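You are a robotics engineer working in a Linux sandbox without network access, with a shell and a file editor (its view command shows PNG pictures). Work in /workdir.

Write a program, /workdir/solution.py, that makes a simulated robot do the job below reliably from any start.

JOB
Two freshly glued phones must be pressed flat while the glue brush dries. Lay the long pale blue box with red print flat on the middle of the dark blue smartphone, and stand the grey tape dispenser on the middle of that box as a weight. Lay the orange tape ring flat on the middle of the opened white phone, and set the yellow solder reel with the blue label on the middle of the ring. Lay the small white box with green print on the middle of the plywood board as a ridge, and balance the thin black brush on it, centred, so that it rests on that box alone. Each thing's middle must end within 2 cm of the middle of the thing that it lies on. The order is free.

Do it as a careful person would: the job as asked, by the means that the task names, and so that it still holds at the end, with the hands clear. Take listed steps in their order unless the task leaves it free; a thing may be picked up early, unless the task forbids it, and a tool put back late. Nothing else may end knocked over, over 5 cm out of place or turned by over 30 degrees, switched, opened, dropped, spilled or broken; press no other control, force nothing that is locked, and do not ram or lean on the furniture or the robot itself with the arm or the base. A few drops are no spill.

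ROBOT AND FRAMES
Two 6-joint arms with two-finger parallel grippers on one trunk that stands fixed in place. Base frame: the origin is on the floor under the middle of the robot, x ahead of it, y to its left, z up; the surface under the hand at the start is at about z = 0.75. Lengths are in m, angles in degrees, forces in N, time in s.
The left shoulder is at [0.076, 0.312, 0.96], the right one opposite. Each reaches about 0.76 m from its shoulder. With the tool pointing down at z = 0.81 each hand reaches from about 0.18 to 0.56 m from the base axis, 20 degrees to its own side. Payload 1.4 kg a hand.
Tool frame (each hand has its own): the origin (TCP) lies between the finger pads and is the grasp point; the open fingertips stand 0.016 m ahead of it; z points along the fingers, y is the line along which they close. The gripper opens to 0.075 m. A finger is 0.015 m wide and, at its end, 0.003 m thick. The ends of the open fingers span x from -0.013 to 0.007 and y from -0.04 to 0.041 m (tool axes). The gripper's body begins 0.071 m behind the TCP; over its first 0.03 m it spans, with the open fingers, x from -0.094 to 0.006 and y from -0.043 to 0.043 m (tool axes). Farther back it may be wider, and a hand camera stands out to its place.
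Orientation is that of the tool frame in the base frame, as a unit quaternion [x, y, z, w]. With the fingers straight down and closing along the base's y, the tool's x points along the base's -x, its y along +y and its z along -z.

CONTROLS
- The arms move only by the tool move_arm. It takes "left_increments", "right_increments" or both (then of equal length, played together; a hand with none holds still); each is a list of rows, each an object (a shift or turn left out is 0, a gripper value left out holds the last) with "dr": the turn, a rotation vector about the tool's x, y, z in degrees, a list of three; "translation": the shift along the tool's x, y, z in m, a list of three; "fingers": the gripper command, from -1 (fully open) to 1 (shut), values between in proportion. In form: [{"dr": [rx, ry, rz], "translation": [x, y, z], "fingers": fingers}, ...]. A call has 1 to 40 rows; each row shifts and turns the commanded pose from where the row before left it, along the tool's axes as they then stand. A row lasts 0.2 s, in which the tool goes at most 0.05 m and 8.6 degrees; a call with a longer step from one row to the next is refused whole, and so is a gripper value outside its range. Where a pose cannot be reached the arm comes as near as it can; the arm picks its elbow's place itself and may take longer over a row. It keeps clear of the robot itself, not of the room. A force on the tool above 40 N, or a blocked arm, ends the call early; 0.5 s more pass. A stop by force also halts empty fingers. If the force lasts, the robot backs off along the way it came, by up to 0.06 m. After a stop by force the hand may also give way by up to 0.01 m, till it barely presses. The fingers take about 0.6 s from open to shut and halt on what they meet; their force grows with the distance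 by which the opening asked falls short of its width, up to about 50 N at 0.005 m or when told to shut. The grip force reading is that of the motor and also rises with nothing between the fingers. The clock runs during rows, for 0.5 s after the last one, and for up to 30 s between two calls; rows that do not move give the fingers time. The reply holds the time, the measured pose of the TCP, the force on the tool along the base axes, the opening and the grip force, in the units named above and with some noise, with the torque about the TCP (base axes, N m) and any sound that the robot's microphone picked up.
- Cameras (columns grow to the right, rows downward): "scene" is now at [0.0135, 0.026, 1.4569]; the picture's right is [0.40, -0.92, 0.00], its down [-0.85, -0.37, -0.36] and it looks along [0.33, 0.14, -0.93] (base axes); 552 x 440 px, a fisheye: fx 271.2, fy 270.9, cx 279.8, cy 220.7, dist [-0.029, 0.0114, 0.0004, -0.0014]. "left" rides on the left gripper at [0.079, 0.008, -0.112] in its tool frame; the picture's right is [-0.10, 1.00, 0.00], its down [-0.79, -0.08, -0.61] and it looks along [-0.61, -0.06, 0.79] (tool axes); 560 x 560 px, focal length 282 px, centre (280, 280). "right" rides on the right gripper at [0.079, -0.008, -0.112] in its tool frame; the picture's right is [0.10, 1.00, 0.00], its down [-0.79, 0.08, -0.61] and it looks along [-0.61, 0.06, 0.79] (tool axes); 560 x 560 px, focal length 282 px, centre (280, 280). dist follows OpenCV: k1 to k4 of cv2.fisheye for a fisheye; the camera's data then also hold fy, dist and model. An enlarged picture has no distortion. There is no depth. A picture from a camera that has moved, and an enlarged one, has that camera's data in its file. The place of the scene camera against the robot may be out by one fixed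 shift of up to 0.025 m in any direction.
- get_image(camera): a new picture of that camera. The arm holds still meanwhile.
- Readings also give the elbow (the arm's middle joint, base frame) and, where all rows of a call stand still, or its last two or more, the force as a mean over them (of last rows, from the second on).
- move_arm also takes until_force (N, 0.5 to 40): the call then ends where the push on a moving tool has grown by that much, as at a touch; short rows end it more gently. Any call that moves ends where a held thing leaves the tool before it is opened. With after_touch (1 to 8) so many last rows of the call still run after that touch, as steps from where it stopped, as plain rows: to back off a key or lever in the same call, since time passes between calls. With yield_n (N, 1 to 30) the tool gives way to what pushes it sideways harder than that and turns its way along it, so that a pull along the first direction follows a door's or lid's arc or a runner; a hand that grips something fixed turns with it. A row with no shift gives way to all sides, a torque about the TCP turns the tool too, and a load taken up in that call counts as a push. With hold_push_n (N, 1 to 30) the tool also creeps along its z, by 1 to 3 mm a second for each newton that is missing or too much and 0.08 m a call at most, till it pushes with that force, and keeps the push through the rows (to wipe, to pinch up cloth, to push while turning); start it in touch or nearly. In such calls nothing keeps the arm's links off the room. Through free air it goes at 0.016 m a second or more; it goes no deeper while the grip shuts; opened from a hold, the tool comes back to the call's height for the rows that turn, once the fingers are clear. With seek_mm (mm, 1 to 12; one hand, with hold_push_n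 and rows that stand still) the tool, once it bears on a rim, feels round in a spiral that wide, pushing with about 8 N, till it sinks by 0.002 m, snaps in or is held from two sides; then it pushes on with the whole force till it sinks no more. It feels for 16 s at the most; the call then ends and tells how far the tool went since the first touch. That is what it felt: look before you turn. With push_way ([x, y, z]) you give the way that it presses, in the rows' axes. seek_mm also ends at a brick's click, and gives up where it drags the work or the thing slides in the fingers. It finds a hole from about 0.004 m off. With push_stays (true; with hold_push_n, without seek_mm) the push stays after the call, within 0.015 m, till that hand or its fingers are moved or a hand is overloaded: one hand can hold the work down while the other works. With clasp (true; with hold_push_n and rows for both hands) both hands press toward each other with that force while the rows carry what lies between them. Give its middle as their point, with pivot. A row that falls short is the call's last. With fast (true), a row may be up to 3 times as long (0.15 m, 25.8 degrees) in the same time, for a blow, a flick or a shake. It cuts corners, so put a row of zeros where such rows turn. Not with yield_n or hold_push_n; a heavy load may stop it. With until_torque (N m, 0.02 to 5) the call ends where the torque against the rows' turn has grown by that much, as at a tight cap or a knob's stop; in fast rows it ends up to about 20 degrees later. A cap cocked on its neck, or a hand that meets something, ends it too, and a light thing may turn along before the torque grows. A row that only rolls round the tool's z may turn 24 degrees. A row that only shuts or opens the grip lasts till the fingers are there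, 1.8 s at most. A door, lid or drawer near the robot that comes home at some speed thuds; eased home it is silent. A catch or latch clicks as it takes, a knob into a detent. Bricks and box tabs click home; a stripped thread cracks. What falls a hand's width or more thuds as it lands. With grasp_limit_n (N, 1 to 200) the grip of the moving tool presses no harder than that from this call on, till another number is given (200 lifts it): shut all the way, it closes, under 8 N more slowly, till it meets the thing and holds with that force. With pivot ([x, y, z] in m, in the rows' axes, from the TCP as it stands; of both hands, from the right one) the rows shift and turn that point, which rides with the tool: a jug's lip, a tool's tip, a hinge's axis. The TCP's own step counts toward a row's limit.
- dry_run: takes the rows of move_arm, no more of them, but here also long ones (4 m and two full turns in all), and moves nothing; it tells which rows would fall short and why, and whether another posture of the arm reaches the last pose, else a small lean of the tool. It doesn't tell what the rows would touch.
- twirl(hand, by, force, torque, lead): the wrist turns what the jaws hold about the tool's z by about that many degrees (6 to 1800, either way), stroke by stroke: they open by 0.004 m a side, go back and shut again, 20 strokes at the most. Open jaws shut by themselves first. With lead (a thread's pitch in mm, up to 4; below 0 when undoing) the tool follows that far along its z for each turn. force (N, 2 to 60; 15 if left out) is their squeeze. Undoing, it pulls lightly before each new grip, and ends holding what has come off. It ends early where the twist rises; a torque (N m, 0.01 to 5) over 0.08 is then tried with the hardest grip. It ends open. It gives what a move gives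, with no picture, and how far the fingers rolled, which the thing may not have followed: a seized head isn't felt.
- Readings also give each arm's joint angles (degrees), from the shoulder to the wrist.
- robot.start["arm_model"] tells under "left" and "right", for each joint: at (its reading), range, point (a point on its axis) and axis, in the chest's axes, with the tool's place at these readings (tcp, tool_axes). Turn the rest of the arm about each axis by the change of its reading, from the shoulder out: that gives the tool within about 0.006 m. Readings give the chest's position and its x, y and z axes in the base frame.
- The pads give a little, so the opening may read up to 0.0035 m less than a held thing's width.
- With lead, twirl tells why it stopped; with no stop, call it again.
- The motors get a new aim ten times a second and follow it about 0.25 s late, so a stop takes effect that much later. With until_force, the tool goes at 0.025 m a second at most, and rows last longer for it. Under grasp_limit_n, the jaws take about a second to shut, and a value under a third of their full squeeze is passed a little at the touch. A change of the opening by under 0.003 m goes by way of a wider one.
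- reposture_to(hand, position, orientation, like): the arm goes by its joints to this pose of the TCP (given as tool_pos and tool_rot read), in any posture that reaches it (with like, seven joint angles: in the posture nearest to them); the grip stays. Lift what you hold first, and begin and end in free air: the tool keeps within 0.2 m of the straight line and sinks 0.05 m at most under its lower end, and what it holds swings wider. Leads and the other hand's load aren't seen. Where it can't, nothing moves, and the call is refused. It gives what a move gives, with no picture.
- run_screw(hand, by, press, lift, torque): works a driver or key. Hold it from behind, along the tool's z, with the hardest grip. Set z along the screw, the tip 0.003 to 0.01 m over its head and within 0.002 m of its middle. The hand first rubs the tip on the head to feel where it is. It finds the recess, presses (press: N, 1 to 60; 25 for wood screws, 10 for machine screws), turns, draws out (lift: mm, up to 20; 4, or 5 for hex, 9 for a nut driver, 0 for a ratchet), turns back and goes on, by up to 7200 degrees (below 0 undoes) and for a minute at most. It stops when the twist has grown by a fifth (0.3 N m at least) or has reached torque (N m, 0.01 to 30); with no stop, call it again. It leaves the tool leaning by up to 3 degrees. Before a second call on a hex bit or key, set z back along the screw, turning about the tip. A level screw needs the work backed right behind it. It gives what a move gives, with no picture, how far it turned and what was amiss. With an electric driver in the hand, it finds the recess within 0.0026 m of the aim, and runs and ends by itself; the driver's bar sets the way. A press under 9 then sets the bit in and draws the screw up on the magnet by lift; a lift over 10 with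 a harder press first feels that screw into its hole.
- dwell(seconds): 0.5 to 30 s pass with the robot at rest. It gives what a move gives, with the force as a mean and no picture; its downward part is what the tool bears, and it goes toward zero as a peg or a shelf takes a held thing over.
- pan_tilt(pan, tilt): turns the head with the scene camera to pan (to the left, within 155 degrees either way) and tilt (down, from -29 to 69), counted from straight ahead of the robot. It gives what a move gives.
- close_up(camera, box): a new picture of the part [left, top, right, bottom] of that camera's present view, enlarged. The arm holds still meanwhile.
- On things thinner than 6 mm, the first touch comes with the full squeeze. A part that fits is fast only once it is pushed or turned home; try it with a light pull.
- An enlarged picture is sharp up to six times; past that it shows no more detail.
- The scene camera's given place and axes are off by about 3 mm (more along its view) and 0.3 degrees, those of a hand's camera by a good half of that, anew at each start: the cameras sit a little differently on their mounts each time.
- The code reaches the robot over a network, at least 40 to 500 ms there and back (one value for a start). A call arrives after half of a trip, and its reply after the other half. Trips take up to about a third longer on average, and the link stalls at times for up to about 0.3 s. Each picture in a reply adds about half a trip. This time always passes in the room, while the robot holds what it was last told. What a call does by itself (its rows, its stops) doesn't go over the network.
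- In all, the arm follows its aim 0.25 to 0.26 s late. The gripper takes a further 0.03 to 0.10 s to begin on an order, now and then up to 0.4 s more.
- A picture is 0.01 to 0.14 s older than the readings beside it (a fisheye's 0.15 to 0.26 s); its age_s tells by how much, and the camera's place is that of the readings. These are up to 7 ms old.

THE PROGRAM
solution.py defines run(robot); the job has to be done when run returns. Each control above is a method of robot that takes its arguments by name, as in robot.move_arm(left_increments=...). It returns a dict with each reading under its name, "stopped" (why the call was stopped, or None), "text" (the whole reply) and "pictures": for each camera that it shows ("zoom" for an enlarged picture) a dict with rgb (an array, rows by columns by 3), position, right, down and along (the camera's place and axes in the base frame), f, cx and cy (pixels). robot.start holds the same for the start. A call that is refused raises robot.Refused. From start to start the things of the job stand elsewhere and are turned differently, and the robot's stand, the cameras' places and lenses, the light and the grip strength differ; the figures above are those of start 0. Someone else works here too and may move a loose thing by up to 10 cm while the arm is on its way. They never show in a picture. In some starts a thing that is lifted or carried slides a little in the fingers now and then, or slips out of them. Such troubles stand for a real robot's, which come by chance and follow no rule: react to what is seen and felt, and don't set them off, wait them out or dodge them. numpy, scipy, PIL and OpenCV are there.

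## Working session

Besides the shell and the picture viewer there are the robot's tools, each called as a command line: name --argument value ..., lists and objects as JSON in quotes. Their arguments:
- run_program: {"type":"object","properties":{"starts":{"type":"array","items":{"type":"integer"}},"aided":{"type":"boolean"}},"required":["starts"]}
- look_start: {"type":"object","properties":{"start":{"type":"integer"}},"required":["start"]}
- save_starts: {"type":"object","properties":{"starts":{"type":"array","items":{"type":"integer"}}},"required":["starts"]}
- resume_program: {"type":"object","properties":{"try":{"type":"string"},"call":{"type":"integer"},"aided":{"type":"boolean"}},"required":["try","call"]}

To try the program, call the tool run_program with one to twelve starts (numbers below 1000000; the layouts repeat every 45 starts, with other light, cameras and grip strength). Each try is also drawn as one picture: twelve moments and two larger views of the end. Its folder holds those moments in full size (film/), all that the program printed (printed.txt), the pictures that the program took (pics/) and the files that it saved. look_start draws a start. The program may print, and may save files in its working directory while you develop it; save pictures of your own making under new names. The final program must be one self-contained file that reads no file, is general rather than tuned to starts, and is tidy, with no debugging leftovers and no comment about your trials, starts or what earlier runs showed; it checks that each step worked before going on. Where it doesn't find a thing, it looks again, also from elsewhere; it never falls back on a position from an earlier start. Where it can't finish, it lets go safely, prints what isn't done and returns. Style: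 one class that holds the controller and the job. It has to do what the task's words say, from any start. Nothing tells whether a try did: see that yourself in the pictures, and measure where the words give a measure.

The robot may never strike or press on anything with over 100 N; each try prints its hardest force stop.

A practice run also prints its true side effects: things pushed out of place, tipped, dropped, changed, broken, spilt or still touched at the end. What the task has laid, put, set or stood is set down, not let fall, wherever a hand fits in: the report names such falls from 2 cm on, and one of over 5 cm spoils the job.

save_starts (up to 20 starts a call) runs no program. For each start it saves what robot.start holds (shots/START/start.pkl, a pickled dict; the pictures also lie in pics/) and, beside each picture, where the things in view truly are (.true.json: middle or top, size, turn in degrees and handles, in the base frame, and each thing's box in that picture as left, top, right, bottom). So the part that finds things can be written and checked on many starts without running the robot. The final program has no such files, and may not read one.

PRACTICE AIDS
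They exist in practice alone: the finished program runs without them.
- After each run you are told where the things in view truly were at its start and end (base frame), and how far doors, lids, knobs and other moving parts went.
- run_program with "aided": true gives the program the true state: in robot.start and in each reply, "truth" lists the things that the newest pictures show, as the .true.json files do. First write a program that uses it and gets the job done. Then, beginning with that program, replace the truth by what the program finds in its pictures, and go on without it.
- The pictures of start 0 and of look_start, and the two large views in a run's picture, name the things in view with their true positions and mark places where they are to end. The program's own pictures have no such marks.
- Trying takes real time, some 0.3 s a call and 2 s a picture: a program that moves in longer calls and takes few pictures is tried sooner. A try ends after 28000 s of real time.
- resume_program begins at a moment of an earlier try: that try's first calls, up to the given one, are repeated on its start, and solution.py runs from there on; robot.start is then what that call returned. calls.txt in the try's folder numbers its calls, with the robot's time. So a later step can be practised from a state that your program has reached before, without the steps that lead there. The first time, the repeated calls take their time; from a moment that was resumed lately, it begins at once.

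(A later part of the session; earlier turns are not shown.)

```bash
cd /workdir; sed -n 760,1090p dev/main.py
```

```text
            if min(self.gap(corner, self.pose(hand)), self.gap(corner, goal)) > 0.003:
                self.go(hand, corner, 0.008, pace)
        self.go(hand, goal, within, pace)

    def park(self, hand):
        """Take an empty hand out of the head's view."""
        if self.gap(self.pose(hand), PARKED[hand]) > 0.05:
            self.travel(hand, PARKED[hand], 0.03)

    # ------------------------------------------------------------------ planning

    def opening_for(self, name):
        return min(WIDEST, self.size(name)[1] + 0.02)

    def laden_slack(self, hand, name, poses, lift):
        """The slack of an arm that takes a thing's weight at these poses and lifts it."""
        sag = SAG * GRIPS[name]["weight"]
        return np.minimum(self.slack(hand, poses), self.slack(hand, self.moved(hand, poses, lift + sag, sag)))

    def hardship(self, hand, name, poses, lift):
        """The cost of poses in which a hand grips or releases a thing; infinite where that can't be done."""
        slack = self.laden_slack(hand, name, poses, lift)
        costs = np.full(len(poses), np.inf)
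        if (slack > 0).any():
            poses = poses[slack > 0]
            room = self.headroom(poses, self.gripper_points(self.opening_for(name)), self.heights(0.002, name))
            roll = self.wrap(poses[:, 3] - self.outward(hand, poses))
            costs[slack > 0] = (2 * (1 - slack[slack > 0].clip(0, 1)) ** 2 + 0.15 * roll ** 2
                                + np.where(room < -0.012, np.inf, -500 * np.minimum(room + 0.001, 0)))
        return costs

    def holds(self, name):
        """The ways to hold a thing: the hand's pose in the thing's own frame, and a cost."""
        grip = GRIPS[name]
        headings = np.arange(0, 360, 10 if THINGS[name].get("round") else 180)
        ways = np.meshgrid(grip["shifts"], grip["tips"], headings, np.arange(-30, grip["tilt"] + 1, 5))
        shift, tip, heading, tilt = (way.ravel() for way in ways)
        heading, tilt = np.radians(heading), np.radians(tilt)
        holds = np.c_[shift / 1000, 0 * shift, tip / 1000 + 0.004 * np.abs(np.sin(tilt)), heading, tilt, 0 * tilt]
        holds[:, :3] -= self.axes(holds) @ FINGERTIP
        return holds, 2 * (tilt - 0.3) ** 2 + np.abs(shift) / 30 + (tip - grip["tips"][0]) / 20

    def holding(self, places, holds):
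        """The hand's poses at which things, so held, are at these places."""
        cos, sin = np.cos(places[..., 3]), np.sin(places[..., 3])
        x, y, z, heading, tilt, bank = np.moveaxis(holds, -1, 0)
        return np.stack(np.broadcast_arrays(places[..., 0] + cos * x - sin * y, places[..., 1] + sin * x + cos * y,
                                            places[..., 2] + z, places[..., 3] + heading, tilt, bank), -1)

    def goals(self, name, target):
        """The places, and their costs, in which a thing may end on a support or on a spot."""
        turns = np.radians(np.arange(0, 360, 10))
        if not isinstance(target, str):
            return np.c_[np.tile(target[:3], (len(turns), 1)), turns], np.zeros(len(turns))
        under = self.places[target]
        places = np.c_[np.tile((*under[:2], self.top(target)), (len(turns), 1)), under[3] + turns]
        if name == "reel":
            places[:, :2] -= REEL_TAIL * self.way(places[:, 3])
        best, weight = GRIPS[name]["turn"]
        return places, weight * np.abs(np.sin(turns - np.radians(best)))

    def setting_costs(self, hand, name, holds, target):
        """The goals of a thing, and the cost of each (columns) for each hold (rows)."""
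        goals, costs = self.goals(name, target)
        poses = self.holding(goals[None], holds[:, None])
        return goals, self.hardship(hand, name, poses.reshape(-1, 6), 0.025).reshape(len(holds), -1) + costs

    def plan(self, name, place, target, hands=tuple(ARM_BASES), like=None):
        """The cheapest (cost, hand, hold) that takes a thing from a place to a target."""
        options = []
        for hand in hands:
            holds, costs = self.taking_costs(hand, name, place)
            if like is not None:
                costs += 2 * np.abs(self.wrap(self.holding(place, holds) - like)[:, 3:]).sum(1)
            able = np.isfinite(costs)
            if able.any():
                goals, more = self.setting_costs(hand, name, holds[able], target)
                costs[able] += (more + 0.1 * np.abs(self.wrap(goals[:, 3] - place[3]))).min(1)
            options.append((costs.min(), hand, holds[costs.argmin()]))
        return min(options, key=lambda option: option[0])

    def spare_spots(self, name):
        """Free spots on which a thing may wait: where it first lay, or on the board."""
        spots = [self.homes[name]]
        if "board" in self.places:
            middles = np.array([(x, 0, self.size("board")[2]) for x in (0, -0.09, 0.09)])
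            spots += [np.r_[middle, 0] for middle in self.put(middles, self.places["board"])]
        heights = self.heights(self.size(name)[1] / 2 + 0.004, name)
        return [spot for spot in spots if np.linalg.norm((spot - self.places[name])[:2]) > 0.05
                and self.height_at(heights, spot) < spot[2] + 0.002]

    def taking_costs(self, hand, name, place):
        """The ways to hold a thing, and what it costs a hand to take it so from a place."""
        holds, costs = self.holds(name)
        return holds, costs + self.hardship(hand, name, self.holding(place, holds), 0.05)

    def remoteness(self, name, place):
        """How hard it is to take a thing from a place, with a measure even where no hand can."""
        return min(min(self.taking_costs(hand, name, place)[1].min(), 3) + 10 * self.distance(hand, place)
                   for hand in ARM_BASES)

    def slide(self, hand, name):
        """The most helpful shift by which a hand can slide a thing that lies far away, or None."""
        place = self.places[name]
        if self.distance(hand, place) < EASY_REACH + 0.02:
            return None
        pose, heights = self.hook(hand, name), self.heights(0, name)
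        gaps = cv2.distanceTransform(np.uint8((heights < place[2] + 0.002) & ~self.clutter), cv2.DIST_L2, 5) * PIXEL
        needed = min(self.size(name)[0] / 2 + 0.008, self.height_at(gaps, place) - 0.001)
        options = [(self.remoteness(name, place) - 0.7, None)]
        for heading in self.outward(hand, place) + np.radians(np.arange(75, 286, 7.5)):
            shifts = np.outer(np.arange(0.01, 0.15, 0.01), self.way(heading))
            poses = pose + np.pad(shifts, ((0, 0), (0, 4)))
            clear = np.minimum.reduce([self.height_at(gaps, place[:2] + shifts) - needed, self.slack(hand, poses),
                                       self.headroom(poses, self.gripper_points(0), heights) + 0.002]) > 0
            shifts = shifts[np.logical_and.accumulate(clear)]
            if len(shifts) > 1:
                shift = min(shifts[1:], key=lambda shift: max(self.distance(hand, place[:2] + shift), EASY_REACH))
                options.append((self.remoteness(name, place + np.r_[shift, 0, 0]) + np.linalg.norm(shift), shift))
        return min(options, key=lambda option: option[0])[1]

    def hook(self, hand, name):
        """The most upright pose that brings shut fingertips onto a far thing, with the camera at their side."""
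        tip = self.places[name][:3] + (0, 0, self.size(name)[2])
        out = self.outward(hand, tip)
        poses = np.array([(*tip, out - side * np.pi / 2, 0, side * lean)
                          for lean in np.radians(np.arange(20, 59, 2)) for side in (1, -1)])
        poses[:, :3] -= self.axes(poses) @ FINGERTIP
        room = self.headroom(poses, self.gripper_points(0), self.heights(0.005, name))
        slack = self.slack(hand, self.moved(hand, poses, 0.02))
        return poses[np.argmax(slack.clip(max=0.7) - 0.1 * np.abs(poses[:, 5]) + 50 * np.minimum(room, 0))]

    # ------------------------------------------------------------------ handling things

    def follow_held(self):
        """Keep the place of a held thing in step with the hand."""
        if self.held:
            pose, hold = self.pose(self.held["hand"]), self.held["hold"]
            yaw = pose[3] - hold[3]
            self.places[self.held["name"]] = np.r_[pose[:3] - self.turn(yaw) @ hold[:3], yaw]

    def lookout(self, hand, pose):
        """A pose within reach from which a hand's camera overlooks the given one."""
        poses = np.array([self.moved(hand, pose, 0.09, -back) for back in np.arange(0, 0.1, 0.01)])
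        return poses[np.argmax(self.slack(hand, poses).clip(max=0.7))]

    def find_again(self, hand, name):
        if not self.track(self.look(hand), name):
            raise RuntimeError(f"the {name} is not where it was")

    def press(self, hand, rows, force):
        """Play rows while a hand presses down; a little inward too, since a pressing arm slides outward."""
        pose = self.pose(hand)
        way = self.as_read(hand, pose)[1].T @ (self.moved(hand, pose, -1, -0.4) - pose)[:3]
        self.command(hand, rows, hold_push_n=force, push_way=(way / np.linalg.norm(way)).tolist())

    def pull(self, hand, name):
        """Draw a thing that lies too far for a grip nearer, with the shut fingertips."""
        self.set_fingers(hand, 0, grasp_limit_n=20)
        self.travel(hand, self.lookout(hand, self.hook(hand, name)), 0.01)
        for _ in range(2):
            self.find_again(hand, name)
            pose = self.hook(hand, name)
            self.travel(hand, self.moved(hand, pose, 0.02), 0.003)
        shift = self.slide(hand, name)
        if shift is None:
            return
        self.go(hand, pose, 0.002, 0.012)
        if self.gap(self.pose(hand), pose) > 0.012:
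            raise RuntimeError(f"the {name} is out of reach")
        self.press(hand, [{}] * 6, 2)
        count = int(np.linalg.norm(shift) / 0.006) + 1
        step = self.as_read(hand, self.pose(hand))[1].T @ np.r_[shift, 0] / count
        self.press(hand, [{"translation": step.tolist()}] * count, 2)
        self.places[name] = self.places[name] + np.r_[shift, 0, 0]
        self.go(hand, self.moved(hand, self.pose(hand), 0.04), 0.01, 0.02)

    def pick(self, name, target, hand, hold):
        """Take a thing up, aiming anew at each look on the way down."""
        grip = GRIPS[name]
        self.set_fingers(hand, self.opening_for(name))
        pose = self.holding(self.places[name], hold)
        self.travel(hand, self.lookout(hand, pose), 0.01)
        for _ in range(5):
            self.find_again(hand, name)
            cost, _, hold = self.plan(name, self.places[name], target, [hand], pose)
            if cost == np.inf:
                raise RuntimeError(f"the {hand} hand cannot take the {name} from where it is")
            pose = self.holding(self.places[name], hold)
            above = self.moved(hand, pose, self.size(name)[2] + 0.018 - grip["tips"][0] / 1000)
            if self.gap(self.pose(hand), above) < 0.007:
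                break
            self.travel(hand, above, 0.002)
        else:
            raise RuntimeError(f"the {hand} hand does not come to rest over the {name}")
        self.go(hand, self.moved(hand, pose, 0.002), 0.002, 0.012)
        if grip["tips"][0] < 2:
            self.press(hand, [{}] * 6, 2)
        self.set_fingers(hand, 0, grasp_limit_n=grip["squeeze"])
        if abs(self.width(hand) - self.size(name)[1]) > 0.006:
            raise RuntimeError(f"the fingers did not close on the {name}")
        pose, place = self.pose(hand), self.places[name]
        ahead = (place - pose[:4])[:2] @ self.way(pose[3])
        heading = pose[3] - place[3] if THINGS[name].get("round") else hold[3]
        self.held = dict(name=name, hand=hand, origin=place,
                         hold=np.r_[-ahead * self.way(heading), pose[2] - place[2], heading, pose[4], 0])
        sag = SAG * grip["weight"]
        self.step_to(hand, self.moved(hand, pose, sag + 0.008, sag)[None], 0.008)
        self.go(hand, self.moved(hand, pose, 0.02), 0.006, 0.012)

    def set_down(self, target):
        """Carry the held thing over its target, aiming anew at each look, and set it down."""
        name, hand, hold = self.held["name"], self.held["hand"], self.held["hold"]
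        for looks in range(6):
            goals, costs = self.setting_costs(hand, name, hold[None], target)
            costs = costs[0] + (2 if looks else 0.1) * np.abs(self.wrap(goals[:, 3] - self.places[name][3]))
            if costs.min() == np.inf:
                raise RuntimeError(f"the {hand} hand cannot bring the {name} to its place")
            goal = goals[costs.argmin()]
            pose = self.holding(goal, hold)
            if looks and self.gap(self.pose(hand), self.moved(hand, pose, 0.02)) < 0.008:
                break
            self.travel(hand, self.moved(hand, pose, 0.02), 0.003)
            if isinstance(target, str):
                self.find_again(hand, target)
            else:
                self.look(hand)
        else:
            raise RuntimeError(f"the {name} does not come to rest over its place")
        self.go(hand, self.moved(hand, pose, 0.005), 0.002, 0.01)
        self.release(goal[2])

    def release(self, level):
        """Lower the held thing until it stands, let go of it and lift the hand clear."""
        name, hand = self.held["name"], self.held["hand"]
        weight = GRIPS[name]["weight"]
        self.press(hand, [{}] * (6 + weight), 2 + weight / 2)
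        self.places[name][2] = level
        self.held = None
        self.back_off(hand, name)

    def back_off(self, hand, name):
        self.set_fingers(hand, self.opening_for(name))
        self.go(hand, self.moved(hand, self.pose(hand), self.size(name)[2] + 0.02), 0.012, 0.02)

    def transfer(self, name, targets):
        """Bring a thing to the first of the targets that a hand can serve with ease, or else to the easiest."""
        plans = []
        for target in targets:
            plans.append((*self.plan(name, self.places[name], target), target))
            if plans[-1][0] < 4:
                break
        cost, hand, hold, target = min(plans, key=lambda plan: plan[0])
        if cost == np.inf:
            raise RuntimeError(f"no hand can bring the {name} to its place")
        self.pick(name, target, hand, hold)
        self.set_down(target)
        self.placings[name] += isinstance(target, str)

    def advance(self, name):
        """One step toward a thing's place: clear it, draw it nearer, pass it to the other hand's side, or place it."""
        nearer = min(ARM_BASES, key=lambda hand: self.distance(hand, self.places[name]))
        if load := self.load(name):
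            self.transfer(load[0], self.spare_spots(load[0]))
        elif self.tries[name] < 6 and self.slide(nearer, name) is not None:
            self.pull(nearer, name)
        else:
            relays = (spot for spot in self.spare_spots(name) if self.plan(name, spot, JOB[name])[0] < 3)
            self.transfer(name, itertools.chain([JOB[name]], relays))

    def recover(self, name):
        """After a trouble: put back what is still held, open the fingers and lift the hands clear."""
        if self.held and self.width(self.held["hand"]) > self.size(self.held["name"])[1] - 0.006:
            try:
                self.set_down(self.held["origin"])
            except self.troubles as trouble:
                print(f"Trouble putting the {name} back: {trouble}.")
        self.held = None
        for hand in ARM_BASES:
            if self.gap(self.pose(hand), PARKED[hand]) > 0.05:
                self.back_off(hand, name)

    # ------------------------------------------------------------------ the job

    def miss(self, name):
        """How far a thing's middle is from the middle of its support; infinite unless it lies on it."""
        if name not in self.places or JOB[name] not in self.places or name not in self.load(JOB[name]):
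            return np.inf
        middle = self.places[name][:2] + (REEL_TAIL * self.way(self.places[name][3]) if name == "reel" else 0)
        return np.linalg.norm(middle - self.places[JOB[name]][:2])

    def is_done(self, name):
        """Whether a thing is well placed; the bar is higher while another go at it is cheap."""
        cheap = name in self.places and self.placings[name] < 3 and self.tries[name] < 6 and not self.load(name)
        return self.miss(name) < (GRIPS[name]["near"] / 1000 if cheap else 0.016)

    def next_thing(self):
        for name, support in JOB.items():
            ready = name in self.places and support in self.places and (support not in JOB or self.is_done(support))
            if ready and not self.is_done(name) and self.tries[name] < 8:
                return name
        return None

    def run(self):
        for hand in ARM_BASES:
            self.park(hand)
        self.survey(self.set_up_head())
        while name := self.next_thing():
            self.tries[name] += 1
            try:
                self.advance(name)
            except self.troubles as trouble:
                print(f"Trouble with the {name}: {trouble}.")
                self.recover(name)
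            for hand in ARM_BASES:
                self.park(hand)
            self.survey(self.head_tiles())
        undone = [f"the {name} is not on the middle of the {JOB[name]}" for name in JOB if not self.is_done(name)]
        print("Not done: " + "; ".join(undone) + "." if undone else "The job is done.")


def run(robot):
    PhonePress(robot).run()
```

```bash
cd /workdir; cat dev/dbg.py dev/build.sh dev/x_ring.py dev/rep.py dev/mock.py dev/ed.py
```

```text
# ---- development wrapper (not part of the final program)
import pickle, time, traceback
np.set_printoptions(precision=1, suppress=True, linewidth=200)
TN={'blue cable box':'blue box','blue smartphone':'smartphone','tape dispenser':'dispenser','heat tape roll':'ring','solder reel':'reel','opened white phone':'white phone','small white cable box':'white box','plywood work board':'board','black board brush':'brush'}
def fp(p): return '[%s]'%' '.join('%.0f'%v for v in np.r_[np.array(p[:3])*1000,np.degrees(p[3:])])
class Spy:
    def __init__(s,r): s.r=r; s.start=r.start; s.Refused=r.Refused; s.n=0; s.truth={}; s.last=None
    def __getattr__(s,k):
        def f(**kw):
            s.n+=1; o=getattr(s.r,k)(**kw); s.last=o
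            for t in o.get('truth',[]):
                if t['name'] in TN: s.truth[TN[t['name']]]=t
            return o
        return f
class Dbg(PhonePress):
    def __init__(s,robot):
        super().__init__(Spy(robot)); s.log=open('dbg.txt','w'); s.k=0; s.t0=time.time()
    def say(s,*a): print('%3d %5.1f'%(s.robot.n,s.state['time']),*a,file=s.log,flush=True)
    def snap(s,tag,**kw):
        pickle.dump(dict(places={k:v.copy() for k,v in s.places.items()},errors=dict(s.errors),held=s.held,drop=s.camera_drop,truth=dict(s.robot.truth),
            state={k:v for k,v in s.state.items() if k not in('pictures','truth')},**kw),open('%03d_%s.pkl'%(s.robot.n,tag),'wb'))
    def survey(s,tiles):
        s.snap('survey'); super().survey(tiles)
        s.say('SURVEY drop %.0f real %.0f'%(s.camera_drop*1000,time.time()-s.t0),'; '.join('%s %s'%(n,fp(p)) for n,p in s.places.items()))
        T=s.robot.truth
        if 'board' in T and 'board' in s.places:
            s.off=np.median([(s.places[n][:2]-T[n]['centre'][:2])*1000 for n in T if n in s.places],0)
            s.say('   errs',' '.join(n+s.tr(n) for n in s.places),'TRUE',{n:round(1000*np.hypot(*(np.array(T[n]['centre'][:2])-T[JOB[n]]['centre'][:2]))) for n in JOB if n in T and JOB[n] in T and s.miss(n)<1})
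        s.say('   miss',{n:round(float(s.miss(n))*1000,1) for n in JOB if s.miss(n)<1},'missing',[n for n in THINGS if n not in s.places])
    def fit(s,view,name,guess,*a):
        o=super().fit(view,name,guess,*a); s.fits.append(o); return o
    fits=[]
    def tr(s,name):
        t=s.robot.truth.get(name)
        if t is None or name not in s.places: return ''
        return '(%.0f %.0f)'%tuple((s.places[name][:2]-t['centre'][:2])*1000-s.off)
    off=np.zeros(2)
    def track(s,view,name):
        s.fits=[]; old=s.places[name].copy(); ok=super().track(view,name); f0,f=s.fits[:2]
        mv=s.places[name]-old
        if view is not s.table_view or f[0]<1.3 and f0[1]>.35 or not ok or np.abs(mv[:2]).max()>.004:
            best=max(s.fits[2:],key=lambda f:f[0]*(f[1]>.35)) if len(s.fits)>2 else None
            s.say('   track',name,ok,'stay %.2f seen %.2f'%f0[:2],'best %.2f'%f[0],fp(f[2]-old),'MOVED '+fp(mv) if mv.any() else '','' if best is None else 'search %.2f %.2f %s'%(best[0],best[1],fp(best[2]-old)),s.tr(name))
        return ok
    def landmarks(s,*a):
        o=super().landmarks(*a); s.marks.append(len(o[0])); return o
    def hand_picture(s,hand):
        o=super().hand_picture(hand); s.snap('look',hand=hand); s.regs=[]; return o
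    def register(s,picture,hand,stages):
        s.marks=[]; e=super().register(picture,hand,stages)
        s.regs.append(e)
        if len(s.regs)==2:
            a,b=s.regs; x=max(s.regs,key=lambda r:r[0])[1]
            s.say('  look',hand,a[0],b[0],np.degrees(x[:3]),x[3:]*1000,'DIFFER' if np.abs(a[1]-b[1])[3:].max()>.003 else '')
        return e
    def go(s,hand,goal,*a):
        n=s.robot.n
        try: super().go(hand,goal,*a)
        finally:
            d=s.pose(hand)-goal; d[3:]=s.wrap(d[3:])
            s.say('    go',hand,fp(goal),'off',fp(d),'calls',s.robot.n-n,'slack %.1f'%s.slack(hand,goal[None])[0],'F',np.array(s.state[hand+'_ft_force']))
    def command(s,hand,rows,**kw):
        try: super().command(hand,rows,**kw)
        finally:
            t=s.state['text']
            extra=[l for l in t.splitlines() if not l.startswith(('time','left_','right_','chest','head pan','truth','left joints allow','right joints allow','stops so far'))]
            if extra: s.say('      text:',' | '.join(extra)[:300])
    def press(s,hand,*a):
        p=s.pose(hand); super().press(hand,*a); s.say('    press',fp(s.pose(hand)-p),'F',np.array(s.state[hand+'_ft_force']))
    def set_fingers(s,hand,o,**kw):
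        p=s.pose(hand); super().set_fingers(hand,o,**kw); s.say('    fingers %.0f -> %.1f'%(o*1000,s.width(hand)*1000),s.state[hand+'_finger_force'],fp(s.pose(hand)-p))
    def plan(s,name,place,target,*a):
        o=super().plan(name,place,target,*a); s.say('  plan',name,target if isinstance(target,str) else fp(target),'%.2f'%o[0],o[1],fp(s.holding(place,o[2]))); return o
    def slide(s,hand,name):
        o=super().slide(hand,name)
        if o is not None: s.say('  slide',hand,o*1000)
        return o
    def advance(s,name):
        s.say('ADVANCE',name,fp(s.places[name]))
        try: super().advance(name)
        except Exception as e:
            s.say('TROUBLE',repr(e)); raise
def run(robot):
    Dbg(robot).run()
#!/bin/bash
cd /workdir
if [ "$1" = final ]; then cp dev/main.py solution.py; else
python3 - "$@" <<'PY'
import sys
s=open('dev/main.py').read(); s=s[:s.rindex('def run(robot):')]+open('dev/dbg.py').read()
for f in sys.argv[1:]: s+='\n'+open(f).read()
open('solution.py','w').write(s)
PY
fi
python3 -m py_compile solution.py && echo built
JOB={"ring":"white phone"}
_r=Dbg.resting
def _rest(s,name,place,eye):
    return _r(s,name,place,eye)
# offline replay of recorded tries
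import sys,glob,json,pickle,time,os
sys.path.insert(0,'/workdir/dev')
from PIL import Image
from main import *
import main
from mont import mont
np.set_printoptions(precision=2,suppress=True,linewidth=200)
TN={'blue cable box':'blue box','blue smartphone':'smartphone','tape dispenser':'dispenser','heat tape roll':'ring','solder reel':'reel','opened white phone':'white phone','small white cable box':'white box','plywood work board':'board','black board brush':'brush'}
def fp(p): return '[%s]'%' '.join('%.0f'%v for v in np.r_[np.array(p[:3])*1000,np.degrees(p[3:])])
def loadpic(f):
    d={k:(np.array(v) if isinstance(v,list) else v) for k,v in json.load(open(f[:-4]+'.json')).items()}
    d['rgb']=np.array(Image.open(f).convert('RGB')); return d
class Fake:
    Refused=KeyError
    start={}
    def get_image(s,camera): return dict(s.state,pictures={camera:s.pic})
def events(run):
    run=glob.glob('/workdir/runs/'+run)[0]
    pics=[f for f in sorted(glob.glob(run+'/pics/*.png')) if not os.path.basename(f).startswith('000')]
    zooms=[f for f in pics if 'zoom' in f]; hands=[f for f in pics if 'left' in f or 'right' in f]
    out=[]
    for f in sorted(glob.glob(run+'/[0-9]*.pkl')):
        n,tag=os.path.basename(f)[:-4].split('_'); d=pickle.load(open(f,'rb')); d['n']=int(n); d['tag']=tag
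        if tag=='survey': d['files'],zooms=zooms[:6],zooms[6:]
        elif tag=='look': d['files'],hands=hands[:1],hands[1:]
        out.append(d)
    return out
def restore(d,P=None):
    P=P or PhonePress(Fake())
    P.places={k:v.copy() for k,v in d['places'].items()}; P.errors=dict(d['errors']); P.held=d['held']; P.camera_drop=d['drop']; P.state=P.robot.state=d['state']
    return P
def view_at(run,n):
    ev=events(run); i=[k for k,d in enumerate(ev) if d['n']==n][0]; j=max(k for k in range(i+1) if ev[k]['tag']=='survey')
    P=restore(ev[j]); v=P.table_view=P.mosaic([loadpic(f) for f in ev[j]['files']])
    if i==j: return P,v
    restore(ev[j+1],P); v['bare']=P.bare(v['shown'],v['eye'],P.places); P.table_detail={c:P.detail(v['rgb'],v['bare'],c) for c in (1,2)}
    restore(ev[i],P); P.registered_at={h:P.pose(h) for h in P.errors}; P.robot.pic=loadpic(ev[i]['files'][0])
    return P,P.look(ev[i]['hand'])
def crop(P,v,name,pl,k=3,hw=(110,110),draw=True):
    c=P.on_map(v['eye'],pl[:3]+[0,0,P.size(name)[2]/2]); o=c-hw
    im=cv2.warpAffine(v['rgb'].clip(0,255).astype(np.uint8),np.array([[1/k,0,o[1]],[0,1/k,o[0]]]),(int(2*hw[1]*k),int(2*hw[0]*k)),flags=cv2.INTER_CUBIC|cv2.WARP_INVERSE_MAP)
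    if draw:
        for p in (P.on_map(v['eye'],P.put(P.edge_points(name,pl,v['eye'])[0],pl))-o)*k: cv2.circle(im,(int(p[1]),int(p[0])),1,(0,255,0),-1)
        if draw==2:
          for i,(col,sh,reg) in enumerate(THINGS[name]['paint']):
            for p in (P.on_map(v['eye'],P.put(P.region_points(reg)[::3],pl))-o)*k: cv2.circle(im,(int(p[1]),int(p[0])),1,[(255,0,255),(0,0,255),(0,255,255),(255,0,0)][i%4],-1)
    return im
def parts(P,v,name,pl):
    out=[]
    for col,sh,reg in THINGS[name]['paint']:
        t=P.sample(v,(*v['tones'][:3],P.colour(v,col)),P.region_points(reg),pl[None])
        out.append('%s %.2f: '%(col,t[3].mean())+' '.join(f%tuple(np.percentile(x,[20,80])) for x,f in zip(t,('%3d-%3d','%5.2f/%5.2f','%5.2f/%5.2f'))))
    return ' | '.join(out)
def cached(pat='*'):
    for f in sorted(glob.glob('/workdir/cache/%s.pkl'%pat)):
        d=pickle.load(open(f,'rb')); P=PhonePress(Fake()); P.places=d['places']
        yield os.path.basename(f)[:-4],P,P.make_view(d['rgb'].astype(np.float32),np.unpackbits(d['shown']).reshape(MAP_SHAPE)>0,d['eye'])
# kinematic mock: runs the whole job logic on the saved layouts, without pictures
from rep import *
def layout(s):
    T={}
    for k in (s,s+45):
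      if os.path.exists(f'/workdir/shots/{k}'):
        for c in ['scene','left','right']:
            for t in json.load(open(f'/workdir/shots/{k}/pics/000_{c}.true.json'))['things']:
                if t['name'] in TN: T[TN[t['name']]]=t
    yaw={'dispenser':180,'brush':180,'reel':-90,'smartphone':90}
    pl={n:np.array([*t['centre'][:2],.75,np.radians(t['yaw']+yaw.get(n,0))]) for n,t in T.items()}
    if 'reel' in pl: pl['reel'][0]-=.015
    else: pl['reel']=pl['white phone']+(.035,-.131,0,-np.pi/2)
    return pl
class Mock:
    class Refused(Exception): pass
    def __init__(s):
        s.start={'stopped':None,'time':0}
        for h,p in (('left',[.26,.47,.98]),('right',[.32,-.09,.96])): s.start.update({h+'_tool_pos':p,h+'_tool_rot':[0,1,0,0],h+'_grip_width':.075})
        s.st=dict(s.start); s.worst=9
    def move_arm(s,**k):
        h='left' if 'left_increments' in k else 'right'; st=s.st=dict(s.st); P=s.P
        p,R=np.array(st[h+'_tool_pos']),Rotation.from_quat(st[h+'_tool_rot'])
        assert 0<len(k[h+'_increments'])<=40
        for r in k[h+'_increments']:
            t,d=np.array(r.get('translation',[0,0,0.])),np.array(r.get('dr',[0,0,0.])); assert np.linalg.norm(t)<=.05 and np.linalg.norm(d)<=8.6
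            p=p+R.apply(t); R=R*Rotation.from_rotvec(np.radians(d))
            if 'fingers' in r:
                w=(1-r['fingers'])/2*.075
                if w==0:
                    for n in JOB:
                        if np.linalg.norm(P.places[n][:2]-p[:2])<.04 and abs(p[2]-P.places[n][2]-.018)<.018 and not P.load(n): w=P.size(n)[1]
                st[h+'_grip_width']=w
            st[h+'_tool_pos'],st[h+'_tool_rot']=p,R.as_quat(); P.state=st
            s.worst=min(s.worst,P.slack(h,P.pose(h)[None])[0])
        st['time']+=.2*len(k[h+'_increments'])+.5
        return st
class M(PhonePress):
    def set_up_head(s): pass
    def head_tiles(s): pass
    def survey(s,t): pass
    def look(s,h): pass
    def look_around(s): pass
    def track(s,v,n): return True
    def check_hold(s,*a): pass
    def pull(s,h,n):
        p=s.places[n].copy(); super().pull(h,n); s.out.append('PULL %s%.0f %s %.0f'%(h[0],np.degrees(s.lean),fp(s.places[n]-p),1000*min(s.distance(h,s.places[n]) for h in ARM_BASES)))
    def hook(s,*a):
        o=super().hook(*a); s.lean=o[5]; return o
    def plan(s,*a):
        o=super().plan(*a); s.cost=o[0]; return o
    def pick(s,n,t,h,hold):
        super().pick(n,t,h,hold); s.out.append('%s%s %s%.0f %.1f'%(n[:2]+n[-1],'' if isinstance(t,str) else '>SPOT',h[0],np.degrees(hold[4]),s.cost))
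if __name__=='__main__':
  import io,contextlib
  for k in eval(sys.argv[1]):
    R=Mock(); P=R.P=M(R); P.out=[]; P.places=layout(k); P.homes=dict(P.places); b=io.StringIO()
    for h in P.errors: P.errors[h]=np.array(eval(sys.argv[2])) if len(sys.argv)>2 else np.zeros(6)
    with contextlib.redirect_stdout(b): P.run()
    print(k,'|'.join(P.out),'w%.1f'%R.worst,b.getvalue().replace('The job is done.\n','').replace('\n',' ')[:300],flush=True)
class Ed:
    def __init__(s,f='/workdir/dev/main.py'): s.f=f; s.s=open(f).read()
    def rep(s,a,b,n=1):
        assert s.s.count(a)==n,(s.s.count(a),a); s.s=s.s.replace(a,b)
    def between(s,a,b,new):
        i=s.s.index(a); j=s.s.index(b,i); s.s=s.s[:i]+new+s.s[j:]
    def save(s): open(s.f,'w').write(s.s)
```

```bash
cd /workdir; dev/build.sh; cat runs/013_start0/dbg.txt | cut -c1-220 | head -90; ls runs/013_start0 runs/013_start0/film
```

```text
built
  2   3.9     go right [240 -360 1000 -11 0 0] off [-4 -2 -3 -0 -1 -0] calls 2 slack 0.5 F [-1.2  2.2 -1.9]
 10   5.4 SURVEY drop 11 real 42 dispenser [428 394 750 0]; reel [618 -243 750 0]; blue box [486 209 750 91]; white box [500 -141 750 91]; smartphone [561 107 750 91]; white phone [582 -111 750 91]; board [392 -11 750 93
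 10   5.4    errs dispenser(0 1) reel(-14 -1) blue box(1 1) white box(1 -0) smartphone(-1 2) white phone(0 0) board(-3 -1) ring(2 0) brush(-3 -1) TRUE {}
 10   5.4    miss {} missing []
 10   5.4 ADVANCE ring [769 81 750 177]
 10   5.4   slide left [-133.7   41.4]
 11  31.5     fingers 0 -> 0.1 8.8 [-0 0 0 0 0 -0]
 15  38.4     go left [745 85 860 -107 0 58] off [-1 -2 -5 -1 -0 0] calls 4 slack 0.7 F [ 4.3 -2.4  1.3]
 16  38.4   look left 127 0 [ 0.3 -2.7  1.2] [ -5.2 -16.6  10. ] DIFFER
 16  38.4    track ring True stay 1.85 seen 1.00 best 1.85 [0 1 0 0]   (2 0)
 17  41.4     go left [755 82 790 -107 0 58] off [0 2 -0 0 0 0] calls 1 slack 0.0 F [11.  -4.  -2.8]
 18  41.4   look left 84 84 [ 0.2 -3.3  1.1] [ -4.3 -16.7  10.6] 
 18  41.4    track ring True stay 1.78 seen 0.63 best 1.78 [0 1 0 -3]   (2 0)
 19  44.2     go left [755 82 790 -107 0 58] off [2 1 1 -0 0 -0] calls 1 slack -0.0 F [-3.5  0.1  2.2]
 19  44.2   slide left [-133.7   41.4]
 21  47.2     go left [755 82 770 -107 0 58] off [1 0 -1 -0 -0 1] calls 2 slack -0.1 F [ 8.1 -3.3 -2.4]
 22  49.2     press [-1 -1 -1 0 0 2] F [ 5.8 -2.8  0.2]
 23  54.8     press [-130 43 -7 3 2 4] F [ 5.9 -0.5 -0.4]
 25  57.5     go left [624 124 802 -104 2 64] off [-3 0 -3 -1 -1 -1] calls 2 slack 2.5 F [ 4.3 -0.7 -5.9]
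 26  58.9     go left [622 125 853 -105 1 63] off [1 -1 2 -0 -0 1] calls 1 slack 2.4 F [-0.7  1.  -1.5]
 29  66.7     go left [220 480 1000 29 0 0] off [0 -3 1 0 1 -1] calls 3 slack 0.5 F [-4.2 -5.3 -4. ]
 35  66.7    track blue box True stay 1.00 seen 1.00 best 1.06 [0 7 0 1] MOVED [-14 5 0 -14] search 1.89 1.00 [-14 5 0 -14] (1 1)
 35  66.7    track ring True stay 0.33 seen 0.97 best 0.34 [-4 2 0 0] MOVED [135 -22 0 93] search 1.86 1.00 [135 -22 0 93] (2 0)
 35  66.7    track smartphone True stay 0.29 seen 1.00 best 0.44 [-10 10 0 2] MOVED [-49 21 0 157] search 1.65 0.74 [-49 21 0 157] (-2 -3)
 35  66.7 SURVEY drop 11 real 102 dispenser [428 394 750 0]; reel [618 -243 750 0]; blue box [472 214 750 77]; white box [500 -141 750 91]; smartphone [513 128 750 248]; white phone [582 -111 750 91]; board [392 -11 750 
 35  66.7    errs dispenser(0 1) reel(-14 -1) blue box(1 1) white box(1 0) smartphone(-2 -3) white phone(0 0) board(-3 -1) ring(2 0) brush(-3 -1) TRUE {}
 35  66.7    miss {} missing []
 35  66.7 ADVANCE ring [770 100 750 270]
 35  66.7   slide left [-140.     1.8]
 36  75.8     fingers 0 -> 0.1 9.7 [1 1 -0 -0 0 0]
 39  83.6     go left [746 104 860 -106 0 58] off [-1 -7 0 -1 -0 -1] calls 3 slack 0.7 F [-13.4   3.5   2.4]
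 40  83.6   look left 121 120 [ 0.4 -2.7  1.1] [ -5.1 -16.1   9.8] 
 40  83.6    track ring True stay 1.83 seen 1.00 best 1.83 [0 1 0 3]   (2 0)
 44  89.6     go left [756 101 790 -106 0 58] off [-3 1 -9 -0 -0 -1] calls 4 slack 0.2 F [ 3.5 -1.3 -1.2]
 45  89.6   look left 78 77 [ 0.5 -2.7  1.2] [ -5.  -14.4   8.1] 
 45  89.6    track ring True stay 1.75 seen 0.53 best 1.75 [0 1 0 0]   (2 0)
 49  95.6     go left [756 101 790 -106 0 58] off [2 -1 7 0 0 0] calls 4 slack 0.2 F [-7.   3.   1.9]
 49  95.6   slide left [-140.     1.8]
 52  99.2     go left [756 101 770 -106 0 58] off [-1 -0 -1 0 -0 0] calls 3 slack 0.1 F [0.1 0.4 0.8]
 53 101.2     press [-1 0 -3 0 0 2] F [-2.2  1.5  2.8]
 54 106.8     press [-139 5 -10 0 0 3] F [ 5.7 -0.7 -1.3]
 57 110.5     go left [616 106 796 -105 0 63] off [1 -2 4 0 0 1] calls 3 slack 2.6 F [-0.2 -1.3  0.1]
 59 113.0     go left [617 104 852 -105 1 63] off [-0 1 -1 -0 0 -0] calls 2 slack 2.6 F [ 2.1 -0.9 -2. ]
 62 120.8     go left [220 480 1000 29 0 0] off [-1 -1 0 0 1 -0] calls 3 slack 0.5 F [ 0.2 -0.7 -0.2]
 68 120.8    track blue box True stay 0.73 seen 1.00 best 1.92 [-9 3 0 -8] MOVED [-9 3 0 -8]  (1 1)
 68 120.8    track ring True stay 0.25 seen 1.00 best 0.32 [2 6 0 -20] MOVED [53 41 0 0] search 1.86 1.00 [53 41 0 0] (2 1)
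 68 120.8    track smartphone True stay 1.09 seen 0.76 best 1.41 [-10 1 0 -5] MOVED [-17 3 0 -182] search 1.63 0.55 [-17 3 0 -182] (-1 -2)
 68 120.8    track board True stay 1.39 seen 0.95 best 1.67 [-7 -1 0 3] MOVED [-7 -1 0 3]  (-2 -1)
 68 120.8 SURVEY drop 11 real 155 dispenser [428 394 750 0]; reel [618 -243 750 0]; blue box [463 217 750 68]; white box [500 -141 750 91]; smartphone [496 131 750 65]; white phone [582 -111 750 91]; board [386 -12 750 9
 68 120.8    errs dispenser(0 1) reel(-14 -1) blue box(1 1) white box(1 0) smartphone(-1 -2) white phone(0 0) board(-2 -1) ring(2 1) brush(-3 -1) TRUE {}
 68 120.8    miss {} missing []
 68 120.8 ADVANCE ring [683 143 750 270]
 68 120.8   plan ring white phone 0.81 left [674 146 767 340 45 0]
 69 127.9     fingers 72 -> 72.0 0.0 [-0 -0 0 0 -0 -0]
 73 134.8     go left [674 146 857 -20 45 0] off [3 -1 6 -0 1 0] calls 4 slack 0.8 F [ 2.3 -0.7  1.8]
 74 134.8   look left 177 178 [ 1.1 -2.8  1.4] [  0.4 -12.5   7.5] 
 74 134.8    track ring True stay 1.86 seen 1.00 best 1.86 [-0 0 0 -3]   (2 1)
 74 134.8   plan ring white phone 0.58 left [674 146 767 340 45 0]
 75 138.1     go left [674 146 796 -20 45 0] off [1 1 -1 -0 -0 0] calls 1 slack 1.5 F [-8.4  1.9  2. ]
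 76 138.1   look left 84 104 [ 0.8 -1.7  1.3] [  1.4 -12.3   5.8] 
 76 138.1    track ring True stay 1.74 seen 1.00 best 1.74 [-2 1 0 -3]   (2 1)
 76 138.1   plan ring white phone 0.50 left [674 146 767 340 45 0]
 77 141.0     go left [674 146 769 340 45 0] off [1 -2 0 -0 -0 -0] calls 1 slack 1.8 F [-0.4 -0.8  0.2]
 78 143.0     press [6 -1 -4 -0 3 1] F [ 7.1 -0.7  0.9]
 79 149.0     fingers 0 -> 51.8 17.7 [1 1 -0 0 0 0]
 83 154.5     go left [681 144 786 -20 48 1] off [0 -1 3 0 0 -0] calls 3 slack 2.0 F [ 6.9 -0.7 -2.8]
 86 159.5     go left [580 -110 793 -30 48 0] off [1 -0 -1 0 -0 0] calls 3 slack 1.2 F [ 2.  -0.3 -0.5]
 87 159.5   look left 0 0 [ 0.8 -1.7  1.3] [  1.4 -12.3   5.8] 
 89 162.7     go left [570 -101 832 -29 48 0] off [-1 1 -5 0 -1 0] calls 2 slack 1.7 F [ 3.2 -2.5 -3.7]
 90 162.7   look left 42 42 [ 0.3 -2.6  1.3] [ -1.3 -17.4   6.4] 
 90 162.7    track white phone True stay 1.69 seen 0.75 best 1.70 [2 -2 0 -2]   (0 0)
 92 166.3     go left [580 -110 793 -30 48 0] off [2 0 2 0 0 -1] calls 2 slack 1.0 F [-4.8  3.2  1.1]
 93 166.3   look left 9 9 [-0.7 -3.4  0.5] [ -2.6 -17.3   6.8] 
 93 166.3    track white phone True stay 1.26 seen 0.66 best 1.48 [3 0 0 -3]   (0 0)
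 95 169.7     go left [580 -110 778 -30 48 0] off [1 -1 -1 -0 0 0] calls 2 slack 1.1 F [-12.8   8.6   3. ]
 96 171.6     press [4 -2 -3 0 2 -0] F [ 3.  -2.8  2.5]
 97 173.0     fingers 72 -> 72.2 0.1 [0 -0 0 -0 0 -0]
 99 175.6     go left [585 -113 806 -30 51 -0] off [-3 0 1 -0 -1 0] calls 2 slack 1.2 F [11.2 -8.1 -2.6]
100 177.0     go left [583 -113 826 -30 50 0] off [1 1 -2 0 0 -0] calls 1 slack 1.0 F [ 5.4 -4.  -2.6]
103 183.2     go left [220 480 1000 29 0 0] off [-5 -3 2 -0 -0 -0] calls 3 slack 0.5 F [-4.3 -4.8 -4.4]
109 183.2    track white phone True stay 1.39 seen 0.93 best 1.46 [4 -2 0 -2] MOVED [4 -2 0 -2]  (2 -0)
109 183.2 SURVEY drop 11 real 222 dispenser [428 394 750 0]; reel [618 -243 750 0]; blue box [463 217 750 68]; white box [500 -141 750 91]; smartphone [496 131 750 65]; white phone [586 -113 750 88]; board [386 -12 750 9
109 183.2    errs dispenser(0 1) reel(-13 -1) blue box(1 1) white box(1 0) smartphone(-1 -1) white phone(3 0) board(-2 -0) ring(1 0) brush(-3 -1) TRUE {'ring': 6}
109 183.2    miss {'ring': 4.3} missing []
runs/013_start0:
010_survey.pkl
016_look.pkl
018_look.pkl
035_survey.pkl
040_look.pkl
045_look.pkl
068_survey.pkl
074_look.pkl
076_look.pkl
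087_look.pkl
090_look.pkl
093_look.pkl
109_survey.pkl
calls.txt
dbg.txt
film
film.png
pics
printed.txt
solution.py

runs/013_start0/film:
00_0s.png
01_6s.png
02_37s.png
03_62s.png
04_76s.png
05_87s.png
06_98s.png
07_113s.png
08_128s.png
09_152s.png
10_169s.png
11_186s.png
```

run_program --starts '[1,12,13]' --aided true

```text
start 1: the program ran to its end; ended at 280 s after 225 calls; force stops 0; side effects: none; picture: runs/014_start1/film.png
truly, at the start (base frame, m): blue cable box middle [0.436, 0.276, 0.762], turned 90.0 degrees; blue smartphone middle [0.56, 0.117, 0.754], turned 180.0 degrees; tape dispenser middle [0.399, 0.404, 0.786], turned -180.0 degrees; heat tape roll middle [0.649, -0.092, 0.756], turned -88.0 degrees; opened white phone middle [0.58, -0.1, 0.753], turned 90.0 degrees; solder reel middle [0.63, -0.231, 0.763], turned 90.0 degrees; small white cable box middle [0.44, -0.097, 0.765], turned 90.0 degrees; plywood work board middle [0.358, 0.034, 0.754], turned -4.0 degrees; black board brush middle [0.478, -0.29, 0.758], turned 180.0 degrees; red screwdriver middle [0.4, 0.511, 0.756], turned 90.0 degrees; phone battery middle [0.58, -0.128, 0.754], turned 91.0 degrees; steel tweezers middle [0.317, -0.44, 0.754], turned 90.0 degrees; tweezers leg middle [0.323, -0.45, 0.754], turned to -0.0 degrees (shut 0.0, open 5.0); pale phone mid-frame middle [0.42, -0.45, 0.753], turned 90.0 degrees
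truly, at the end (base frame, m): blue cable box middle [0.557, 0.113, 0.771], turned 114.0 degrees; blue smartphone middle [0.557, 0.115, 0.754], turned -180.0 degrees; tape dispenser middle [0.556, 0.116, 0.819], turned 114.0 degrees; heat tape roll middle [0.585, -0.099, 0.762], turned -85.0 degrees; opened white phone middle [0.577, -0.101, 0.753], turned 90.0 degrees; solder reel middle [0.591, -0.097, 0.781], turned 91.0 degrees; small white cable box middle [0.356, 0.031, 0.774], turned 66.0 degrees; plywood work board middle [0.358, 0.034, 0.754], turned -4.0 degrees; black board brush middle [0.356, 0.031, 0.797], turned 156.0 degrees; steel tweezers middle [0.317, -0.44, 0.754], turned 90.0 degrees; tweezers leg middle [0.323, -0.45, 0.754], turned to -0.0 degrees (shut 0.0, open 5.0); red screwdriver middle [0.4, 0.511, 0.756], turned 90.0 degrees; pale phone mid-frame middle [0.42, -0.45, 0.753], turned 90.0 degrees
truly, parts that move: tweezers leg turns from 0 (shut) to 5 (open) degrees: -0 at the start, -0 to -0 on the way, -0 at the end; near board screw turns from 0 (shut) to 360 (open) degrees: 0 at the start, 0 to 0 on the way, 0 at the end; far board screw turns from 0 (shut) to 360 (open) degrees: 0 at the start, 0 to 0 on the way, 0 at the end; phone louder key slides from 0 (shut) to 1 (open) mm: -0 at the start, -0 to -0 on the way, -0 at the end; phone quieter key slides from 0 (shut) to 1 (open) mm: -0 at the start, -0 to -0 on the way, -0 at the end; phone power key slides from 0 (shut) to 1 (open) mm: -0 at the start, -0 to -0 on the way, -0 at the end
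The job is done.

start 12: the program ran to its end; ended at 348 s after 241 calls; force stops 0; side effects: none; picture: runs/014_start12/film.png
truly, at the start (base frame, m): blue cable box middle [0.411, 0.391, 0.762], turned 90.0 degrees; blue smartphone middle [0.56, 0.167, 0.754], turned 180.0 degrees; tape dispenser middle [0.571, 0.361, 0.788], turned 180.0 degrees; heat tape roll middle [0.658, 0.096, 0.756], turned -147.0 degrees; opened white phone middle [0.58, -0.05, 0.753], turned 90.0 degrees; solder reel middle [0.63, -0.181, 0.763], turned 90.0 degrees; small white cable box middle [0.412, -0.159, 0.765], turned 90.0 degrees; plywood work board middle [0.45, 0.05, 0.754], turned 90.0 degrees; black board brush middle [0.412, -0.289, 0.758], turned 180.0 degrees; red screwdriver middle [0.4, 0.561, 0.756], turned 90.0 degrees; dark phone mid-frame middle [0.69, 0.295, 0.753], turned 82.0 degrees; phone battery middle [0.58, -0.078, 0.754], turned 91.0 degrees; red glue box middle [0.675, 0.51, 0.81], turned 95.0 degrees; steel tweezers middle [0.317, -0.39, 0.754], turned 90.0 degrees; tweezers leg middle [0.323, -0.4, 0.754], turned to -0.0 degrees (shut 0.0, open 5.0); red tool kit box middle [0.69, 0.502, 0.771], turned 84.0 degrees
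truly, at the end (base frame, m): blue cable box middle [0.558, 0.168, 0.771], turned 91.0 degrees; blue smartphone middle [0.56, 0.167, 0.754], turned -180.0 degrees; tape dispenser middle [0.558, 0.167, 0.819], turned 90.0 degrees; heat tape roll middle [0.584, -0.042, 0.762], turned -149.0 degrees; opened white phone middle [0.581, -0.042, 0.753], turned 91.0 degrees; solder reel middle [0.59, -0.04, 0.781], turned 93.0 degrees; small white cable box middle [0.453, 0.046, 0.774], turned 131.0 degrees; plywood work board middle [0.45, 0.05, 0.754], turned 90.0 degrees; black board brush middle [0.457, 0.05, 0.797], turned -139.0 degrees; steel tweezers middle [0.317, -0.39, 0.754], turned 90.0 degrees; tweezers leg middle [0.323, -0.4, 0.754], turned to -0.0 degrees (shut 0.0, open 5.0); pale phone mid-frame middle [0.42, -0.4, 0.753], turned 90.0 degrees; red screwdriver middle [0.4, 0.561, 0.756], turned 90.0 degrees; white adaptor box middle [0.565, -0.5, 0.78], turned 86.0 degrees
truly, parts that move: tweezers leg turns from 0 (shut) to 5 (open) degrees: -0 at the start, -0 to -0 on the way, -0 at the end; phone power key slides from 0 (shut) to 1 (open) mm: -0 at the start, -0 to -0 on the way, -0 at the end; near board screw turns from 0 (shut) to 360 (open) degrees: 0 at the start, 0 to 0 on the way, 0 at the end; far board screw turns from 0 (shut) to 360 (open) degrees: 0 at the start, 0 to 0 on the way, 0 at the end; phone louder key slides from 0 (shut) to 1 (open) mm: -0 at the start, -0 to -0 on the way, -0 at the end; phone quieter key slides from 0 (shut) to 1 (open) mm: -0 at the start, -0 to -0 on the way, -0 at the end
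The job is done.

start 13: the program ran to its end; ended at 363 s after 219 calls; force stops 0; side effects: none; picture: runs/014_start13/film.png
truly, at the start (base frame, m): blue cable box middle [0.276, 0.129, 0.762], turned 90.0 degrees; blue smartphone middle [0.51, 0.067, 0.754], turned 180.0 degrees; tape dispenser middle [0.416, 0.292, 0.787], turned 180.0 degrees; heat tape roll middle [0.61, -0.023, 0.756], turned -47.0 degrees; opened white phone middle [0.53, -0.15, 0.753], turned 90.0 degrees; solder reel middle [0.58, -0.281, 0.763], turned 90.0 degrees; small white cable box middle [0.447, -0.275, 0.765], turned 90.0 degrees; plywood work board middle [0.316, -0.068, 0.754], turned -28.0 degrees; black board brush middle [0.482, -0.387, 0.758], turned 180.0 degrees; phone battery middle [0.53, -0.178, 0.754], turned 91.0 degrees; tweezers leg middle [0.273, -0.5, 0.754], turned to -0.0 degrees (shut 0.0, open 5.0); steel tweezers middle [0.267, -0.49, 0.754], turned 90.0 degrees; pale phone mid-frame middle [0.37, -0.5, 0.753], turned 90.0 degrees; red screwdriver middle [0.35, 0.461, 0.756], turned 90.0 degrees
truly, at the end (base frame, m): blue cable box middle [0.51, 0.067, 0.771], turned 100.0 degrees; blue smartphone middle [0.51, 0.068, 0.754], turned -180.0 degrees; tape dispenser middle [0.51, 0.066, 0.819], turned 100.0 degrees; heat tape roll middle [0.532, -0.151, 0.762], turned -48.0 degrees; opened white phone middle [0.53, -0.149, 0.753], turned 90.0 degrees; solder reel middle [0.537, -0.154, 0.781], turned 89.0 degrees; small white cable box middle [0.313, -0.073, 0.774], turned 62.0 degrees; plywood work board middle [0.316, -0.068, 0.754], turned -28.0 degrees; black board brush middle [0.316, -0.077, 0.797], turned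 151.0 degrees; red screwdriver middle [0.35, 0.461, 0.756], turned 90.0 degrees; steel tweezers middle [0.267, -0.49, 0.754], turned 90.0 degrees; tweezers leg middle [0.273, -0.5, 0.754], turned to -0.0 degrees (shut 0.0, open 5.0); pale phone mid-frame middle [0.37, -0.5, 0.753], turned 90.0 degrees; phone battery middle [0.53, -0.178, 0.754], turned 92.0 degrees; white adaptor box middle [0.515, -0.6, 0.78], turned 86.0 degrees
truly, parts that move: tweezers leg turns from 0 (shut) to 5 (open) degrees: -0 at the start, -0 to -0 on the way, -0 at the end; far board screw turns from 0 (shut) to 360 (open) degrees: 0 at the start, 0 to 0 on the way, 0 at the end; near board screw turns from 0 (shut) to 360 (open) degrees: 0 at the start, 0 to 0 on the way, 0 at the end; red main switch turns from -12 (shut) to 12 (open) degrees: 12 at the start, 12 to 12 on the way, 12 at the end; phone louder key slides from 0 (shut) to 1 (open) mm: -0 at the start, -0 to -0 on the way, -0 at the end; phone quieter key slides from 0 (shut) to 1 (open) mm: -0 at the start, -0 to -0 on the way, -0 at the end; phone power key slides from 0 (shut) to 1 (open) mm: -0 at the start, -0 to -0 on the way, -0 at the end
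The job is done.
```

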